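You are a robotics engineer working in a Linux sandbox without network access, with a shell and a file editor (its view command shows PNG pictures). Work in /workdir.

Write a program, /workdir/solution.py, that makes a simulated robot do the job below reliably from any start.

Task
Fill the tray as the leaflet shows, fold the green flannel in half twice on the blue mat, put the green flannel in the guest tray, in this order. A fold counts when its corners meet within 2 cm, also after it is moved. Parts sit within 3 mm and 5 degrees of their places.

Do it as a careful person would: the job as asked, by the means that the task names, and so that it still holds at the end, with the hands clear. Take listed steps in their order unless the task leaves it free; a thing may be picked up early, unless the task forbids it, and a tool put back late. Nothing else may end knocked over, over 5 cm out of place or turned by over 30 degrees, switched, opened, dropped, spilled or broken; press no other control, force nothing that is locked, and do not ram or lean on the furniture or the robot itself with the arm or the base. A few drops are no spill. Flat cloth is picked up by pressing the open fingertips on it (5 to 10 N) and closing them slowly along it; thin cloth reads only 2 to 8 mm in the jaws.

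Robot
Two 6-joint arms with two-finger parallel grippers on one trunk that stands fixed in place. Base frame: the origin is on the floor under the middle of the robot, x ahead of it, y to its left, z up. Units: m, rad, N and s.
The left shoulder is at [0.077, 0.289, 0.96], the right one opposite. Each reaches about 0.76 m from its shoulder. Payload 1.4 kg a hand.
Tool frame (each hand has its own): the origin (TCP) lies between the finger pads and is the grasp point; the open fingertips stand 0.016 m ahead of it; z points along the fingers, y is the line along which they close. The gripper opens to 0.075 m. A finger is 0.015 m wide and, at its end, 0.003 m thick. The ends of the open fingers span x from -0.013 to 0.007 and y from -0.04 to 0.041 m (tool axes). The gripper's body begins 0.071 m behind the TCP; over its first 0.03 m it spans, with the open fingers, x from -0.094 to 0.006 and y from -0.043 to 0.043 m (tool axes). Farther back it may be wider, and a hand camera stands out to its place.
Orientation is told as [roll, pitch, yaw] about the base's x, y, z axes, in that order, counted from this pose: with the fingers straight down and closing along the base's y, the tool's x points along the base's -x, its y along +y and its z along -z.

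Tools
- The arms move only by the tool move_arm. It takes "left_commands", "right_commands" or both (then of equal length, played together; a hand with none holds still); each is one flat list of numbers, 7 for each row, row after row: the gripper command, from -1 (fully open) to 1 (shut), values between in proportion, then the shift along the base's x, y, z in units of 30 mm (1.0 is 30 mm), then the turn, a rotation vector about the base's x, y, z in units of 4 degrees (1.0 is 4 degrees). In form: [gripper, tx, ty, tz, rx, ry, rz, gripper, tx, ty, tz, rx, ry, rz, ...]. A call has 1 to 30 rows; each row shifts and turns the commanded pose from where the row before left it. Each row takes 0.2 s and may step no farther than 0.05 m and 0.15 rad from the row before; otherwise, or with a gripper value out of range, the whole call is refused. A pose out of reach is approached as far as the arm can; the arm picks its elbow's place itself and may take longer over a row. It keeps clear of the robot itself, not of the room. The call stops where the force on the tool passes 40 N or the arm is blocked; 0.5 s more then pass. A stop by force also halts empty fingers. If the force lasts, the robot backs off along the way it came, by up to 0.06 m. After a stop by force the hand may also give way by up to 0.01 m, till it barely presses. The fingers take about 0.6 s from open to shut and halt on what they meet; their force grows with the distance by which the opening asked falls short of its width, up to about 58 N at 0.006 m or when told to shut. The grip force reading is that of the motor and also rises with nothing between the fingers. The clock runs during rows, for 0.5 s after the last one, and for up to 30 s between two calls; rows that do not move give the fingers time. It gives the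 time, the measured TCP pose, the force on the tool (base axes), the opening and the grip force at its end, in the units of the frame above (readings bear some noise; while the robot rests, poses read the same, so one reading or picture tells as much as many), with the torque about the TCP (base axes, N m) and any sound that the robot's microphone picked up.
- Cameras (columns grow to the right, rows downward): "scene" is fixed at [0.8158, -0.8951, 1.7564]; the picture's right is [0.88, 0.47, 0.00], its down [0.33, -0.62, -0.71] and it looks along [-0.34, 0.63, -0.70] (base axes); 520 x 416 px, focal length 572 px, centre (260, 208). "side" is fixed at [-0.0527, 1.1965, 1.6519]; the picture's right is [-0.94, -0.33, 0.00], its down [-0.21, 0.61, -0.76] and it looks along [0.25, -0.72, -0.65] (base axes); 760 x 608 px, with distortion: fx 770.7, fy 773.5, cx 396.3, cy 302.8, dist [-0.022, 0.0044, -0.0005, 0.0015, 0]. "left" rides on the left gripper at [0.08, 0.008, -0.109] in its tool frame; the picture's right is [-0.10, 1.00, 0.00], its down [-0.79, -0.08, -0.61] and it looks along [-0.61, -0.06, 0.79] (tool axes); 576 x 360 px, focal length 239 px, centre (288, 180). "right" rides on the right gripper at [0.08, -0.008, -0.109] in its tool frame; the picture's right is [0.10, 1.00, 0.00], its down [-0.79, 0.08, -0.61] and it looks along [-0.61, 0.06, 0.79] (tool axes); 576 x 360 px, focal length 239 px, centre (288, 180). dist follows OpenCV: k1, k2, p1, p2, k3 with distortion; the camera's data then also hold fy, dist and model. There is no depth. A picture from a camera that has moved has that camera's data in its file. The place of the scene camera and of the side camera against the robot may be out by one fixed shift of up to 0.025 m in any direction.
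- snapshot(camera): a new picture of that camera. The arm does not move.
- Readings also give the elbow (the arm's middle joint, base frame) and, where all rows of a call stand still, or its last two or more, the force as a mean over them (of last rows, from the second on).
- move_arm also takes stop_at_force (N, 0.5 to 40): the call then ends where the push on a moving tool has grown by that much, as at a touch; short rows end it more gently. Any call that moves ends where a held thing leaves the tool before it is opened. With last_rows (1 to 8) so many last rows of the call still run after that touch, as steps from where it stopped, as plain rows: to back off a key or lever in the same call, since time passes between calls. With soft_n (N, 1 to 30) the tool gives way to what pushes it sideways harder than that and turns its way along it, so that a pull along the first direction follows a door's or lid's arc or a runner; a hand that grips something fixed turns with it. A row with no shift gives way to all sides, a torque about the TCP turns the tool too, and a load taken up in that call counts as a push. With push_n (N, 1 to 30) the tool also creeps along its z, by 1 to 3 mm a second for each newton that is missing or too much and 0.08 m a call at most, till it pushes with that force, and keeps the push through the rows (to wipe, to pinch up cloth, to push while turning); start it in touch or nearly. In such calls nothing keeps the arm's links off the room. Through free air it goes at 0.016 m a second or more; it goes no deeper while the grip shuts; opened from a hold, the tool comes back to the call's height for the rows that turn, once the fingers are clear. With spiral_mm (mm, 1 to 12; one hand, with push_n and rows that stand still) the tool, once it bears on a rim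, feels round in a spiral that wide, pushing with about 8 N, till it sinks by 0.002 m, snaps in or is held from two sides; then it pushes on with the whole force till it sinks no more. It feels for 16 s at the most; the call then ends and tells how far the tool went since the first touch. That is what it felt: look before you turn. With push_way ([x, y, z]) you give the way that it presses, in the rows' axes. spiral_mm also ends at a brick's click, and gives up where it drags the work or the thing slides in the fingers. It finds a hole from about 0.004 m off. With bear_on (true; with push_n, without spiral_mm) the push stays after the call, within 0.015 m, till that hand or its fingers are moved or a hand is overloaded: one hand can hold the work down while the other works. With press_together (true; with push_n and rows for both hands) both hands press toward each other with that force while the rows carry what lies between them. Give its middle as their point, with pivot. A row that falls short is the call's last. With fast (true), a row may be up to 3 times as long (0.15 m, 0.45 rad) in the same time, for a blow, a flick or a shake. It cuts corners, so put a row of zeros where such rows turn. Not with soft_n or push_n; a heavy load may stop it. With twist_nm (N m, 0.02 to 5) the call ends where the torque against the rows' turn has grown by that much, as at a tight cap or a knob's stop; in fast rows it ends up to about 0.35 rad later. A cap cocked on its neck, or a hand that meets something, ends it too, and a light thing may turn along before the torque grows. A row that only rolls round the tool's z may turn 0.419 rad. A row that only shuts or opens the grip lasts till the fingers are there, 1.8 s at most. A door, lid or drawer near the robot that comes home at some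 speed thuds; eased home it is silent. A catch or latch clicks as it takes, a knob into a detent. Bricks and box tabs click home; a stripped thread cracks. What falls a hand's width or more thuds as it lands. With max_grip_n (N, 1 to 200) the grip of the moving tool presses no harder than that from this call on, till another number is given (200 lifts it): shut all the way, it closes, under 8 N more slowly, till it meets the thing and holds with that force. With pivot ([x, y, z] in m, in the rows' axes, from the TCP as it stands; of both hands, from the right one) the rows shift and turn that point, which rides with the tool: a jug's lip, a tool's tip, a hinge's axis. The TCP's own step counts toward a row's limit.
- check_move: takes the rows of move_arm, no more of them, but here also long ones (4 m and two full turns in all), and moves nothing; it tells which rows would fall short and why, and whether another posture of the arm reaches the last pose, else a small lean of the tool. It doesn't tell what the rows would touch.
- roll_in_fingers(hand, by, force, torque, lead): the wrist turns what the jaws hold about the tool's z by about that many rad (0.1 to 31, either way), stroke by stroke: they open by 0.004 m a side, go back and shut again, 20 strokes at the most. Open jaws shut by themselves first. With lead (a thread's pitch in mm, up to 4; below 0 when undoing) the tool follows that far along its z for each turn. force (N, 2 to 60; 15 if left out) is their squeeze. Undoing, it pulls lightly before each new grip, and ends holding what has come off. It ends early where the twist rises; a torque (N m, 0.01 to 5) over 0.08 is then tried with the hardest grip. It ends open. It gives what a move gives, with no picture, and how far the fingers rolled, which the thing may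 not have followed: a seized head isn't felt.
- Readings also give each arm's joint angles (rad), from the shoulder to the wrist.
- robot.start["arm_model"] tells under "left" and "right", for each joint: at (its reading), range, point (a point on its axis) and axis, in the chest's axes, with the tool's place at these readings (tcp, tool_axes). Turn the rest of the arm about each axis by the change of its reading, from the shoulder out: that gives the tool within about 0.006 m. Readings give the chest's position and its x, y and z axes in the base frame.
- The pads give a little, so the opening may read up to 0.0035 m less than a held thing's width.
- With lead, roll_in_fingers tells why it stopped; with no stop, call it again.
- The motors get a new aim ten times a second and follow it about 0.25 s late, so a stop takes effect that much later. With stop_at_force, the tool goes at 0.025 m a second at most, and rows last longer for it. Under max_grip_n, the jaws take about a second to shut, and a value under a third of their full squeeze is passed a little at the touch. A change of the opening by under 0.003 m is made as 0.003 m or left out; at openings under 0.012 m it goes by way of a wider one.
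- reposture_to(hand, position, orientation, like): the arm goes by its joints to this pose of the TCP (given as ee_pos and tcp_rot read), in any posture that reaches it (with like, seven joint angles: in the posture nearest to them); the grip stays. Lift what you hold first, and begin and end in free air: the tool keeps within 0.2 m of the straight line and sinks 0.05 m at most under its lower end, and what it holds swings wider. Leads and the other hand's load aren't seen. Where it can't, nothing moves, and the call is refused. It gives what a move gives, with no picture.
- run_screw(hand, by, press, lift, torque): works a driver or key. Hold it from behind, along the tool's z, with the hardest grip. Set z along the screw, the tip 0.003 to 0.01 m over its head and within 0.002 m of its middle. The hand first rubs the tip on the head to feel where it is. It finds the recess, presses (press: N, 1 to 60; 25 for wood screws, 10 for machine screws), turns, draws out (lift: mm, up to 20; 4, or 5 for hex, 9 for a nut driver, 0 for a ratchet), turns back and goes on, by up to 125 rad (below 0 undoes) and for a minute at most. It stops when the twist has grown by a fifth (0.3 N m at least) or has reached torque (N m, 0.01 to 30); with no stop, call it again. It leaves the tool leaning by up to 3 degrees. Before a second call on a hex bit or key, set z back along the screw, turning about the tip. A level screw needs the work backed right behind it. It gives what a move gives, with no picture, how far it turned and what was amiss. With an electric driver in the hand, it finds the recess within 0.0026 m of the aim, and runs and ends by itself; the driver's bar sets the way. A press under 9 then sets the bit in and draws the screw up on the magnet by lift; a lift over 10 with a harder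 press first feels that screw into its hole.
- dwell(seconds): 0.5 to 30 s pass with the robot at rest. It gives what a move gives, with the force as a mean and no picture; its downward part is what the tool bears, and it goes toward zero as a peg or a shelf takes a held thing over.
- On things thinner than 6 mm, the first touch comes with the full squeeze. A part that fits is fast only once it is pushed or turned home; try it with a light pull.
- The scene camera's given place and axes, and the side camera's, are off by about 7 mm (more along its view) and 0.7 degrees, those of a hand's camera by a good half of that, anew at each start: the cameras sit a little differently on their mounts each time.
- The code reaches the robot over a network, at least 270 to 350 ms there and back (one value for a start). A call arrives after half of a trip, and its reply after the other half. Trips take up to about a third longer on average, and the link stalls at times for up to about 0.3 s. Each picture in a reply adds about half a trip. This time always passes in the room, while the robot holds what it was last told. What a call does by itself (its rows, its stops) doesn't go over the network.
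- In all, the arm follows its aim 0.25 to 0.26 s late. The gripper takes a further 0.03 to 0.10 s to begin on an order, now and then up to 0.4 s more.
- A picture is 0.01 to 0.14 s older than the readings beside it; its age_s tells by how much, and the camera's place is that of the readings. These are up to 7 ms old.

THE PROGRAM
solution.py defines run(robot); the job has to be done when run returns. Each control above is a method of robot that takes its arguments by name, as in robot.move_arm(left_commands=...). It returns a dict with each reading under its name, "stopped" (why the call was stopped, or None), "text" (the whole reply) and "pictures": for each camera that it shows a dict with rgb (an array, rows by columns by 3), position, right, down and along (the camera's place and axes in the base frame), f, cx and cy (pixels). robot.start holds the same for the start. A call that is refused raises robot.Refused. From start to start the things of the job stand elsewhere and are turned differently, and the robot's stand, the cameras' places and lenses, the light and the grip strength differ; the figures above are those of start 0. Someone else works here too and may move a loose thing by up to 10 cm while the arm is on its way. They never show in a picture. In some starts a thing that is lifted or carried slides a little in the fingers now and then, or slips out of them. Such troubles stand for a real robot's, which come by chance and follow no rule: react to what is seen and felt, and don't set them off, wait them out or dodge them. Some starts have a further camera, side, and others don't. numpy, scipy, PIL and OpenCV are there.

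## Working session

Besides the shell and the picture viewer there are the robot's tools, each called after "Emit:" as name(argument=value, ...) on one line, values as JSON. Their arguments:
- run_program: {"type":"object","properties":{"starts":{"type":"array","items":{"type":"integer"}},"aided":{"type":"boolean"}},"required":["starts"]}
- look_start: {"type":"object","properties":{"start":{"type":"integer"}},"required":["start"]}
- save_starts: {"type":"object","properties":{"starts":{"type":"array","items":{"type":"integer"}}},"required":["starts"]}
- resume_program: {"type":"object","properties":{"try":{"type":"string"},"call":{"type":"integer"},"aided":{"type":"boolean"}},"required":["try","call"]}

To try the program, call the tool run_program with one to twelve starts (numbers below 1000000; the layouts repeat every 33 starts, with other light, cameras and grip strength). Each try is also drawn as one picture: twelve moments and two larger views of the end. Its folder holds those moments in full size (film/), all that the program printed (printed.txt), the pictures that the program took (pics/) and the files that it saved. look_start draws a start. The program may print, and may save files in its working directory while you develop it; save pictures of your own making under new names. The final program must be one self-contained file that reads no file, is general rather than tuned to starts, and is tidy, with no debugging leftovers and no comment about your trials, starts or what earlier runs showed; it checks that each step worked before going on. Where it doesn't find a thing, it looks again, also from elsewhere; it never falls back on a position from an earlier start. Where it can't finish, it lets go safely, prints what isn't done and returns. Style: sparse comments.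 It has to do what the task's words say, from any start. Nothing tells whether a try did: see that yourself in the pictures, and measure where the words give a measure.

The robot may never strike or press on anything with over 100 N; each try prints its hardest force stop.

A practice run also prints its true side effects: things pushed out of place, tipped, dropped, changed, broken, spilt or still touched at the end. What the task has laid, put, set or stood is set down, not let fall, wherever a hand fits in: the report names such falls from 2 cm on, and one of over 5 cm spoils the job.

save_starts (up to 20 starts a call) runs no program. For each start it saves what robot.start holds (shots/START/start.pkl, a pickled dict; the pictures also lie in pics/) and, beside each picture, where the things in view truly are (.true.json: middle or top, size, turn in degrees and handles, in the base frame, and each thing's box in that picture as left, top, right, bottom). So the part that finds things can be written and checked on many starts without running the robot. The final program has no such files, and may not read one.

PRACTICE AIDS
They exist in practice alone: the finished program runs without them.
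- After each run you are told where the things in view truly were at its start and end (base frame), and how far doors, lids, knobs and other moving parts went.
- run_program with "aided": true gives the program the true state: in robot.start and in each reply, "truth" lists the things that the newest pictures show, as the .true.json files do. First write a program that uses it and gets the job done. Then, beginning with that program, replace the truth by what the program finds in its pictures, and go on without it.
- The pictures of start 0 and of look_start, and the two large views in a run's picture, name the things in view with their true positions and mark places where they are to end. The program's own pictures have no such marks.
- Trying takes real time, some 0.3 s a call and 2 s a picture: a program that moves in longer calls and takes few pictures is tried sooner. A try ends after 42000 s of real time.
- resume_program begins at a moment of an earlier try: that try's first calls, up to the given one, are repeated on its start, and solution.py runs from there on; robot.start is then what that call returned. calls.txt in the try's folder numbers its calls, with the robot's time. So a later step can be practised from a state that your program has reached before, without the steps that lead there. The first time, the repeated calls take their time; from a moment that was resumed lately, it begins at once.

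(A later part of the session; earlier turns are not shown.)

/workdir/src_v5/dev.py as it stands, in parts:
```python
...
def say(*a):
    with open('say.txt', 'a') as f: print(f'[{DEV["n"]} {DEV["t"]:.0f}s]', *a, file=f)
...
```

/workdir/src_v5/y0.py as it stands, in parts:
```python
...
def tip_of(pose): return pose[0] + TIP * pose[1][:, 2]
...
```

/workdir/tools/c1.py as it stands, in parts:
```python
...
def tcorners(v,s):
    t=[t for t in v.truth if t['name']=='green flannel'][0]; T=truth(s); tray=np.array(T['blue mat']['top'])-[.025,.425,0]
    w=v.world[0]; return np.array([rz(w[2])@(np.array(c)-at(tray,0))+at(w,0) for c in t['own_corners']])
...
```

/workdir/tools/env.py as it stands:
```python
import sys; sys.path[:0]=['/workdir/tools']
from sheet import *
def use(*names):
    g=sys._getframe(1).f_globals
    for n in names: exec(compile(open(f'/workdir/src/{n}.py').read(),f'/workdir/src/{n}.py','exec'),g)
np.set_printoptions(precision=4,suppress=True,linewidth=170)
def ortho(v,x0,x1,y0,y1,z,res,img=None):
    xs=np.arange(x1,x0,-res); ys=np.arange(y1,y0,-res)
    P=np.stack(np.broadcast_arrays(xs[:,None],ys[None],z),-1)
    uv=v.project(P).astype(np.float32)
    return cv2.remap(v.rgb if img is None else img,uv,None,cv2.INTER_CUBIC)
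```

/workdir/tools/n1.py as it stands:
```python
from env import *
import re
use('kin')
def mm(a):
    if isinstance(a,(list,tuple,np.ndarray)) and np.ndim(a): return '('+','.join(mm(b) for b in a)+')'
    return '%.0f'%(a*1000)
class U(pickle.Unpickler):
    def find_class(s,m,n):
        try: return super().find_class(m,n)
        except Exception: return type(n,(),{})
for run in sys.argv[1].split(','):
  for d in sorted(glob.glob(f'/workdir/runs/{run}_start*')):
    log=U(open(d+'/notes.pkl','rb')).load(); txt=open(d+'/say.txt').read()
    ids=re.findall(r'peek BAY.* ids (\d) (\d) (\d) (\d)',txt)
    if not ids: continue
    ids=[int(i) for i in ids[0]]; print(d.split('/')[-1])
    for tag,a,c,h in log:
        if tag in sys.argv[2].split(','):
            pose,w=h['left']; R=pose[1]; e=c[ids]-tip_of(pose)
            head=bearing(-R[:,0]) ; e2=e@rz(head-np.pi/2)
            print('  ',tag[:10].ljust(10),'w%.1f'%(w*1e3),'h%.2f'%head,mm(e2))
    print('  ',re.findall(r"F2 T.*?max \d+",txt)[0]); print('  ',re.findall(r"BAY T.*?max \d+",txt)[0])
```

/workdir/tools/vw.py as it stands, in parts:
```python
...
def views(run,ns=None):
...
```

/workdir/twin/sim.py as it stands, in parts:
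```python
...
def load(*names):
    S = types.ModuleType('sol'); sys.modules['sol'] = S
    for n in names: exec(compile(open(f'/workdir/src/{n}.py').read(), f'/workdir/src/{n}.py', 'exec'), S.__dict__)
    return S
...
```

```bash
cd /workdir && grep -h "BAY T" runs/046_start*/say.txt | sed 's/.*max/max/' | cut -c1-120; cd tools; cat > n8.py <<'EOF'
exec(open('n1.py').read().split('for run in')[0])
from c1 import views, tcorners
for d in sorted(glob.glob('/workdir/runs/047_start*')):
    log=U(open(d+'/notes.pkl','rb')).load(); over=[e for e in log if e[0]=='over bay']; j=-1; s=int(d.split('start')[1])
    for l in open(d+'/say.txt'):
        if 'over bay' in l: j+=1
        if 'HOP near' in l or 'HOP close' in l:
            n=int(l[1:].split()[0]); v=views(d.split('/')[-1],[n])[0]; C=tcorners(v,s); tip=tip_of(over[j][3]['left'][0])
            t=[t for t in v.truth if t['name']=='green flannel'][0]; B=C[C[:,2].argmin()]; q=np.array(eval(l.split('quad ')[1]))/1e3+B[:2]
            print(s,' '.join(l.split()[3:6]).ljust(15),mm(q-(tip[:2]-[.094,0])))
EOF
python n8.py; cat ../net/gen1.log | tail -1
```

```text
max 19 quad ((-83,-81),(76,-101),(79,63),(-81,73)) d3 45
max 24 quad ((-68,-94),(87,-96),(94,69),(-84,58)) d3 45
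max 26 quad ((-80,-76),(80,-96),(105,66),(-68,81)) d3 65
max 19 quad ((-85,-83),(70,-101),(81,62),(-76,82)) d3 45
max 40 quad ((-83,-70),(83,-70),(87,59),(-71,80)) d3 65
max 27 quad ((-81,-86),(80,-86),(88,64),(-66,86)) d3 65
max 18 quad ((-97,-68),(67,-113),(80,52),(-58,82)) d3 45
max 22 quad ((-75,-86),(86,-89),(86,67),(-77,74)) d3 65
max 21 quad ((-57,-93),(102,-75),(96,83),(-76,60)) d3 65
max 17 quad ((-78,-68),(78,-99),(95,63),(-69,82)) d3 45
max 20 quad ((-68,-87),(100,-88),(101,71),(-64,72)) d3 65
13 near high 62    ((-82,-38),(83,-48),(101,111),(-59,119))
14 near plain 62   ((-44,-31),(118,-68),(145,90),(-11,99))
14 near high 62    ((-95,-35),(86,-72),(110,90),(-49,91))
14 near plain 62   ((-43,-30),(92,-77),(142,100),(-33,98))
16 close plain 75  ((-63,-19),(90,-40),(124,110),(-37,128))
16 near rolled 62  ((-78,-49),(86,-50),(93,111),(-62,108))
16 near high 75    ((-98,-32),(64,-57),(95,103),(-58,124))
17 near rolled 75  ((-122,-31),(45,-74),(93,84),(-72,125))
17 near plain 62   ((-72,-31),(99,-64),(127,100),(-37,115))
27 near high 75    ((-93,-37),(69,-68),(108,87),(-53,113))
27 near high 62    ((-83,-39),(84,-77),(128,78),(-33,115))
27 near rolled 75  ((-79,-43),(84,-55),(102,111),(-56,106))
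3 close plain 62  ((-52,-24),(100,-38),(120,126),(-45,111))
3 near plain 75   ((-85,-53),(77,-46),(80,116),(-75,87))
4 close plain 62  ((-44,-25),(96,-46),(132,105),(-45,81))
7 684.2144532203674
```

```bash
cd /workdir && cat src/rig.py | sed -n 1,367p
```

```text
# ---------------------------------------------------------------- room to move

def box_distance(points, pose, half):
    d = np.abs((points - pose[0]) @ pose[1]) - half
    return norm(np.maximum(d, 0)) + np.minimum(d.max(-1), 0)


@functools.lru_cache(None)
def hand_balls(hand, opening):
    """The hand as balls (x, y, z, radius) in the tool's frame."""
    balls = []
    for z in (0.016, 0.012, 0.007, 0.0, -0.008, -0.016, -0.025, -0.033, -0.04, -0.048, -0.06, -0.07):
        far, thick = (np.interp(-z, -FINGER[:, 0], FINGER[:, k]) for k in (1, 2))
        for x in np.linspace(far, FINGER_NEAR, 2 + int(-far / 0.009)):
            balls += [(x, side * (opening / 2 + y), z, 0.0) for side in (-1, 1) for y in (0, thick)]
    balls += [(x, y, z, 0.008) for x in np.linspace(-0.087, -0.002, 6) for y in np.linspace(-0.04, 0.04, 6) for z in (-0.066, -0.082)]
    balls += [(-0.044, 0, z, 0.035) for z in (-0.11, -0.14, -0.17)]
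    balls += [(x, 0.006 * SIDE[hand], -0.117, 0.01) for x in (0.0, 0.015, 0.03, 0.045, 0.06)]
    return np.array(balls + [(0.085, 0.008 * SIDE[hand], -0.117, 0.024)])


def link_balls(hand, q):
    shoulder, elbow, wrist, centre = chain(hand, q)[1][1:5]
    balls = [np.r_[a + (b - a) * s, 0.04] for a, b in ((shoulder, elbow), (elbow, wrist)) for s in (0.4, 0.6, 0.8, 1.0)]
    return np.array(balls + [np.r_[wrist, 0.05], np.r_[centre, 0.05]])


BULKY_HAND = np.array([[-0.044, 0, -0.12, 0.04], [-0.044, 0, -0.07, 0.068], [-0.02, 0.025, -0.03, 0.035], [-0.02, -0.025, -0.03, 0.035],
                       [0, 0, 0, 0.025], [0.085, 0, -0.117, 0.034], [0.035, 0, -0.117, 0.025]])


def moved_balls(pose, balls):
    return np.c_[carry(pose, balls[:, :3]), balls[:, 3]]


PLATE = (np.array([0.0375, 0.0, 0.87]), np.eye(3)), np.array([0.1175, 0.42, 0.027])


def robot_distance(points):
    d = box_distance(points, *PLATE) - 0.008
    for hand in SIDE:
        d = np.minimum(d, norm(points - arm_base(hand) + [0, 0, 0.02]) - 0.07)
    return d


def tray_distance(points, tray):
    local = (points - at(tray, TABLE)) @ rz(tray[2])
    xy, z = local[..., :2], local[..., 2]
    d = box_distance(local, (np.zeros(3), np.eye(3)), np.r_[TRAY_HALF, TRAY_HIGH])
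    return np.maximum(d, np.minimum(BAY_HALF - np.abs(xy - BAY).max(-1), z - BAY_FLOOR))


def floor_at(xy, tray):
    """The height of table or tray at these places."""
    local = (xy - tray[:2]) @ rz(tray[2])[:2, :2]
    return TABLE + np.where(np.all(np.abs(local - BAY) < BAY_HALF, -1), BAY_FLOOR, TRAY_HIGH) * np.all(np.abs(local) < TRAY_HALF, -1)


def leaflet_distance(points, tray):
    x, y, z = np.moveaxis((points - at(tray, TABLE)) @ rz(tray[2]), -1, 0)
    foot = np.interp(y, (-0.25, -0.2), (0.32, 0.24))
    return np.maximum(np.maximum(0.83 * (foot - x) + 0.56 * z, y - 0.23), z - 0.27)


def laundry_distance(points, mat):
    x, y, z = np.moveaxis((points - at(mat, TABLE)) @ rz(mat[2]), -1, 0)
    return np.maximum(z - 0.06, np.minimum(0.28 - y, np.maximum(0.2 - x, -y)))


# ---------------------------------------------------------------- the robot

PARKED = {hand: (np.array([0.24, 0.56 * SIDE[hand], 0.99]), tool_rot(0.9 * SIDE[hand], 0.2)) for hand in SIDE}


def spline(waypoints, lengths, pace):
    """Rows along a chain of legs, gentle at both ends; a leg is a function of its share."""
    ends = np.cumsum(lengths)
    total = max(ends[-1], 1e-6)
    count = max(2, int(np.ceil(total / pace + min(2.0, total / pace * 2))))
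    speed = np.minimum(np.minimum(np.arange(count) + 0.5, np.arange(count)[::-1] + 0.3) / 2, 1)
    out = []
    for s in np.cumsum(speed) / speed.sum() * total:
        k = min(np.searchsorted(ends, s), len(ends) - 1)
        out.append(waypoints[k](1 - (ends[k] - s) / max(lengths[k], 1e-9)))
    return out


def stride(a, b):
    d = gap(a, b)
    return max(norm(d[:3]), 0.3 * norm(d[3:]))


class Arm:
    def __init__(self, hand, reading):
        self.hand = hand
        self.flaws = FLAW_MEAN
        self.sense, self.drift = np.zeros(6), np.zeros(6)
        self.q = None
        self.hear(reading)
        self.aim, self.unsure = self.read, True
        self.load = np.zeros((0, 4))
        self.grip = 1 - 2 * min(self.opening / JAW, 1)
        self.given_mount = compose(invert(self.read), View(reading['pictures'][hand]).given)
        self.mount, self.mounts_read = self.given_mount, 1

    def hear(self, reading):
        get = lambda name: np.array(reading[f'{self.hand}_{name}'], float)
        q = np.delete(get('joint angles'), 2)
        if self.q is not None:
            self.sense = np.clip(self.sense + (q - self.q) / 0.003 * (np.abs(q - self.q) > 0.0025), -1, 1)
        self.q = q
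        self.read = get('ee_pos'), Rot.from_euler('xyz', get('tcp_rot')).as_matrix() @ DOWN
        self.opening, self.force = float(get('opening')), get('contact_force')

    @property
    def pose(self):
        return nudged(flawed(self.hand, self.flaws, self.read, self.q, self.sense)[0], self.drift)

    def pose_at(self, q):
        return flawed(self.hand, self.flaws, fk(self.hand, q), q, np.zeros(6))[0]

    def joints_for(self, pose):
        return joints_for(self.hand, self.flaws, pose)

    def reaches(self, pose, margin=0.03):
        return slack(self.joints_for(pose)) > margin

    def command_for(self, pose):
        if not self.reaches(pose, -0.02):
            pose = self.leaning(pose, most=0.2, margin=-0.02)
        if pose is None:
            raise Trouble(f'the {self.hand} arm does not reach there')
        return fk(self.hand, self.joints_for(pose))

    def aimed_joints(self):
        q = ik(self.hand, self.aim)
        return self.q if q is None else q

    def aimed(self):
        return self.pose_at(self.aimed_joints())

    def give(self, pose):
        """How far the fingertips yield upward per newton."""
        tool, points, axes = chain(self.hand, self.joints_for(pose))
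        return (cross(axes, tip_of(tool) - points)[:, 2] ** 2 / JOINT_STIFFNESS).sum()

    def leaning(self, pose, toward=None, most=1.8, margin=0.04, least=0.0):
        """The pose, leant outward about its fingertips as far as it takes to reach it; None if that does not help."""
        way = rz(facing(self.hand, pose[0]) if toward is None else toward)
        for lean in np.arange(least, most, 0.025):
            leant = tip_pose(tip_of(pose), way @ ry(-lean) @ way.T @ pose[1])
            if self.reaches(leant, margin):
                return leant
        return None


class Rig:
    def __init__(self, robot):
        self.robot = robot
        self.arms = {hand: Arm(hand, robot.start) for hand in SIDE}
        self.cameras = [name for name in ('scene', 'side') if name in robot.start['pictures']]
        self.world = None
        self.things = []
        self.lowest, self.heap = TABLE, 0.0
        self.casts = {}
        self.stopped = None

    def call(self, control, **arguments):
        reply = getattr(self.robot, control)(**arguments)
        for arm in self.arms.values():
            arm.hear(reply)
        self.stopped = reply['stopped']
        return reply

    def send(self, commands, grips=None, rest=0, **options):
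        """Play commanded poses, hand by hand; true if the call was not stopped."""
        count = max(len(poses) for poses in commands.values()) + rest
        rows = {}
        for hand, poses in commands.items():
            arm = self.arms[hand]
            poses = [arm.aim] + list(poses)
            poses += poses[-1:] * (count + 1 - len(poses))
            grip = np.broadcast_to((grips or {}).get(hand, arm.grip), count)
            rows[hand] = np.c_[grip, [gap(b, a) for a, b in zip(poses, poses[1:])]]
            arm.aim, arm.grip = poses[-1], float(grip[-1])
        sizes = np.max([np.maximum(norm(r[:, 1:4]) / 0.049, norm(r[:, 4:]) / 0.147) for r in rows.values()], 0)
        parts = (sizes / (3 if options.get('fast') else 1)).astype(int) + 1
        count = parts.sum()
        for hand, r in rows.items():
            rows[hand] = np.repeat(np.c_[r[:, 0], r[:, 1:] / parts[:, None] / np.repeat([0.03, np.radians(4)], 3)], parts, 0)
        for k in range(0, count, 30):
            reply = self.call('move_arm', **{f'{hand}_commands': r[k:k + 30].ravel().tolist() for hand, r in rows.items()}, **options)
            lost = self.stopped or 'out of reach' in reply['text']
            if lost or 'push_n' in options:
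                for hand in SIDE if self.stopped else rows:
                    self.arms[hand].aim, self.arms[hand].unsure = self.arms[hand].read, not (self.stopped and hand in rows)
            if lost:
                return False
        return True

    def follow(self, paths, pace=0.04, grips=None, rest=0, **options):
        """Move the hands together along straight legs through true poses."""
        chains = {hand: [self.arms[hand].aimed()] + list(poses) for hand, poses in paths.items()}
        legs = range(max(map(len, chains.values())) - 1)
        lengths = [max(stride(c[k], c[k + 1]) for c in chains.values()) for k in legs]
        rows = spline([lambda s, k=k: {hand: between(c[k], c[k + 1], s) for hand, c in chains.items()} for k in legs], lengths, pace)
        return self.send({hand: [self.arms[hand].command_for(row[hand]) for row in rows] for hand in paths}, grips, rest, **options)

    def line(self, arm, *poses, pace=0.03, opening=None, **options):
        grips = None if opening is None else {arm.hand: 1 - 2 * opening / JAW}
        return self.follow({arm.hand: poses}, pace, grips, **options)

    def swing(self, arm, joints, pace=0.04, opening=None, **options):
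        """Move through joint postures."""
        if arm.unsure:
            self.anchor(arm)
        arm.drift = np.zeros(6)
        qs = [arm.aimed_joints()] + list(joints)
        dense = [a + (b - a) * s for a, b in zip(qs, qs[1:]) for s in np.linspace(0, 1, 8, endpoint=False)] + qs[-1:]
        poses = [fk(arm.hand, q) for q in dense]
        legs = [lambda s, a=a, b=b: fk(arm.hand, a + (b - a) * s) for a, b in zip(dense, dense[1:])]
        rows = spline(legs, [stride(a, b) for a, b in zip(poses, poses[1:])], pace)
        return self.send({arm.hand: rows}, None if opening is None else {arm.hand: 1 - 2 * opening / JAW}, **options)

    def anchor(self, arm):
        """Make the commanded pose a known one."""
        p, R = arm.aim = arm.read
        arm.unsure = False
        try:
            self.call('reposture_to', hand=arm.hand, position=p.tolist(), orientation=Rot.from_matrix(R @ DOWN).as_euler('xyz').tolist())
        except self.robot.Refused:
            pass

    def clearance(self, arm, qs, opening=None, floor=None, ignore=(), load=True, alone=False):
        """The least room that arm, hand and load have in these postures."""
        shape = hand_balls(arm.hand, round(max(arm.opening, 0) if opening is None else opening, 3))
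        shape = np.vstack([shape, arm.load]) if load else shape
        hand = np.vstack([moved_balls(arm.pose_at(q), shape) for q in qs])
        links = np.vstack([link_balls(arm.hand, q) for q in qs])
        balls = np.vstack([hand, links])
        points, tray = balls[:, :3], self.world.tray
        rooms = [tray_distance(points, tray), leaflet_distance(points, tray), laundry_distance(points, self.world.mat)]
        rooms += [thing.distance(points) for thing in self.things if thing not in ignore and thing.base is not arm]
        rooms.append(points[:, 2] - (self.lowest if floor is None else floor))
        if self.heap:
            rooms.append(box_distance(points, flat_pose(self.world.mat), np.r_[MAT_HALF - 0.02, self.heap]))
        room = min((np.min(rooms, 0) - balls[:, 3]).min(), (robot_distance(hand[:, :3]) - hand[:, 3]).min())
        if alone:
            return room
        other = next(a for a in self.arms.values() if a is not arm)
        other_links = link_balls(other.hand, other.q)
        other_balls = np.vstack([moved_balls(other.pose, BULKY_HAND), other_links])
        between_arms = (norm(points[:, None] - other_balls[:, :3]) - other_balls[:, 3] - balls[:, 3:]).min() - 0.02
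        return min(room, between_arms, norm(links[:, None, :3] - other_links[:, :3]).min() - 0.17)

    def way(self, arm, start, goal, opening=None):
        """Postures that lead from one to the other with room to spare, or None."""
        wanted = min(0.025, self.clearance(arm, [start], opening), self.clearance(arm, [goal], opening)) - 0.003

        def raised(q, z, inward):
            p, R = arm.pose_at(q)
            p = at(p[:2] + inward * unit(arm_base(arm.hand)[:2] - p[:2]), max(p[2], TABLE + z))
            pose = arm.leaning((p, R), most=1.0)
            return pose and arm.joints_for(pose)

        routes = [[]]
        for inward, z in itertools.product((0, 0.06, -0.06), (0.1, 0.14, 0.18, 0.24, 0.3)):
            a, b = raised(start, z, inward), raised(goal, z, inward)
            routes += [[a], [b], [a, b]]
        for route in routes:
            if any(q is None for q in route):
                continue
            qs = [start] + route + [goal]
            steps = [max(2, int(stride(fk(arm.hand, a), fk(arm.hand, b)) / 0.015)) for a, b in zip(qs, qs[1:])]
            dense = [a + (b - a) * s for a, b, n in zip(qs, qs[1:], steps) for s in np.arange(1, n + 1) / n]
            if all(self.clearance(arm, dense[k::3], opening) > wanted for k in range(min(3, len(dense)))):
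                return qs[1:]
        return None

    def travel(self, arm, pose, opening=None, pace=0.042, **options):
        goal = arm.joints_for(pose)
        if slack(goal) < 0:
            raise Trouble(f'the {arm.hand} arm does not reach there')
        widest = max(arm.opening, opening or 0)
        route = self.way(arm, arm.aimed_joints(), goal, widest)
        if route is None:
            raise Trouble(f'no free way for the {arm.hand} arm')
        return self.swing(arm, route, pace, opening, **options)

    def park(self, arm):
        for _ in range(3):
            with contextlib.suppress(Trouble):
                if self.travel(arm, PARKED[arm.hand]):
                    return
            higher = arm.leaning(shifted(arm.pose, 0.03 * UP), most=0.5, margin=0.0)
            if higher:
                self.line(arm, higher)
        raise Trouble(f'the {arm.hand} arm cannot get back')

    def jaws(self, arm, opening, rows=1, **options):
        widths = np.linspace(arm.opening, opening, rows + 1)[1:]
        return self.send({arm.hand: [arm.aim] * rows}, {arm.hand: 1 - 2 * widths / JAW}, **options)

    def picture(self, camera):
        view = View(self.robot.snapshot(camera=camera)['pictures'][camera])
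        view.camera = camera
        if camera in self.arms:
            arm = self.arms[camera]
            arm.mounts_read += 1
            arm.given_mount = between(arm.given_mount, compose(invert(arm.read), view.given), 1 / arm.mounts_read)
            view.hand, view.opening = camera, arm.opening
            view.state = compose(view.given, invert(arm.given_mount)), arm.q, arm.sense
        return view

    def place_view(self, view):
        arm = self.arms[view.hand]
        view.mount = arm.mount
        view.mask_gripper(arm.mount, view.opening)
        free = view.free.copy()
        view.tray_met = self.world.sight(view, [solid for thing in self.things for solid in thing.solids()])
        view.tool = compose(view.pose, invert(arm.mount))
        self.balance(view)
        view.free = free
        for each in self.arms.values():
            each.flaws = self.world.flaws(each.hand)
        arm.drift = np.zeros(6)
        arm.drift = gap(view.tool, arm.pose)
        return view

    def balance(self, view):
        """Take out the camera's colour cast, as judged by the mat."""
        logs = np.log(cv2.GaussianBlur(view.colour, (0, 0), 0.8))
        hues = logs[..., 1:2] - logs[..., ::2]
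        spots = np.array(list(itertools.product(np.linspace(-0.95, 0.95, 40), repeat=2))) * MAT_HALF
        spots = carry(flat_pose(self.world.mat), np.c_[spots, np.zeros(len(spots))])
        uv = view.project(spots[view.local(spots)[:, 2] > 0.05])
        found = sample(hues, np.vstack([uv[view.sees(uv)], [0, 0]]))[:-1]
        found = found[found[:, 0] - found[:, 1] > 0.2]
        casts = self.casts.setdefault(view.camera, [])
        if len(found) > 150:
            casts.append(np.median(found, 0) - MAT_HUES)
        view.hues = hues - (np.median(casts, 0) if casts else np.zeros(2)).astype(np.float32)

    def look(self, arm):
        return self.place_view(self.picture(arm.hand))

    def inspect(self, arm, target, distance, leans=(0.0, 1.2), swerves=(0, 0.5, -0.5), spin=0.0, opening=JAW):
        """Look at a place from as steeply above as the arm can."""
        for lean, swerve in itertools.product(np.arange(*leans, 0.1), swerves):
            pose = watching(arm.hand, target, distance, lean, spin, swerve)
            q = arm.joints_for(pose)
            if slack(q) > 0.05 and self.clearance(arm, [q], opening) > 0.02:
                self.travel(arm, pose, opening)
                return self.look(arm)
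        raise Trouble(f'the {arm.hand} hand finds no place to look from')


def facing(hand, point):
    return bearing(point[:2] - arm_base(hand)[:2])


def watching(hand, target, distance, lean, spin=0.0, swerve=0.0, off_axis=0.33):
    """The tool pose whose camera sees the target from that far, in the clear part of its picture."""
    R = tool_rot(facing(hand, target) + swerve, lean, spin)
    return target - R @ (np.array([0.08, 0, -0.109]) + distance * np.array([-np.sin(off_axis), 0, np.cos(off_axis)])), R
```

```bash
cd /workdir; ls; ls net; tail -2 net/gen1.log net/gen2.log; ps aux | grep -E 'synth|train' | head; wc -l src/*.py
```

```text
__pycache__
mk.sh
net
pics
runs
shots
solution.py
src
src_v1
src_v2
src_v3
src_v4
src_v5
start0
tools
twin
v
a.pkl
common.py
gen1.log
gen2.log
model.py
real_045.pkl
real_046.pkl
real_047.pkl
s1.py
syn_1_0.npz
syn_1_1.npz
syn_1_2.npz
syn_1_3.npz
syn_1_4.npz
syn_1_5.npz
syn_1_6.npz
syn_1_7.npz
syn_2_0.npz
syn_2_1.npz
syn_2_2.npz
syn_2_3.npz
syn_2_4.npz
syn_2_5.npz
syn_2_6.npz
syn_2_7.npz
synth.py
train.py
agent    20926  0.0  0.0   4320  2644 ?        S    06:00   0:00 grep -E synth|train
   135 src/cam.py
   484 src/cloth.py
    58 src/dev.py
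   418 src/fill.py
   242 src/kin.py
   147 src/outline.py
    38 src/p1.py
    32 src/p2.py
   354 src/parts.py
   186 src/plan.py
    25 src/q0.py
     5 src/q1.py
    20 src/q2.py
    13 src/q3.py
   367 src/rig.py
    30 src/setup.py
   278 src/world.py
    16 src/x1.py
    40 src/x2.py
   180 src/x3.py
    18 src/x3b.py
    42 src/x4.py
    25 src/x5.py
    21 src/x6.py
    24 src/x7.py
    45 src/x_base.py
    62 src/y0.py
    43 src/y1.py
    23 src/y2.py
    34 src/y3.py
    35 src/z0.py
    42 src/z1.py
   154 src/z10.py
    20 src/z2.py
    25 src/z3.py
    40 src/z4.py
    45 src/z5.py
   147 src/z6.py
    24 src/z7.py
    61 src/z8.py
    65 src/z9.py
  4063 totaltail: option used in invalid context -- 2
```

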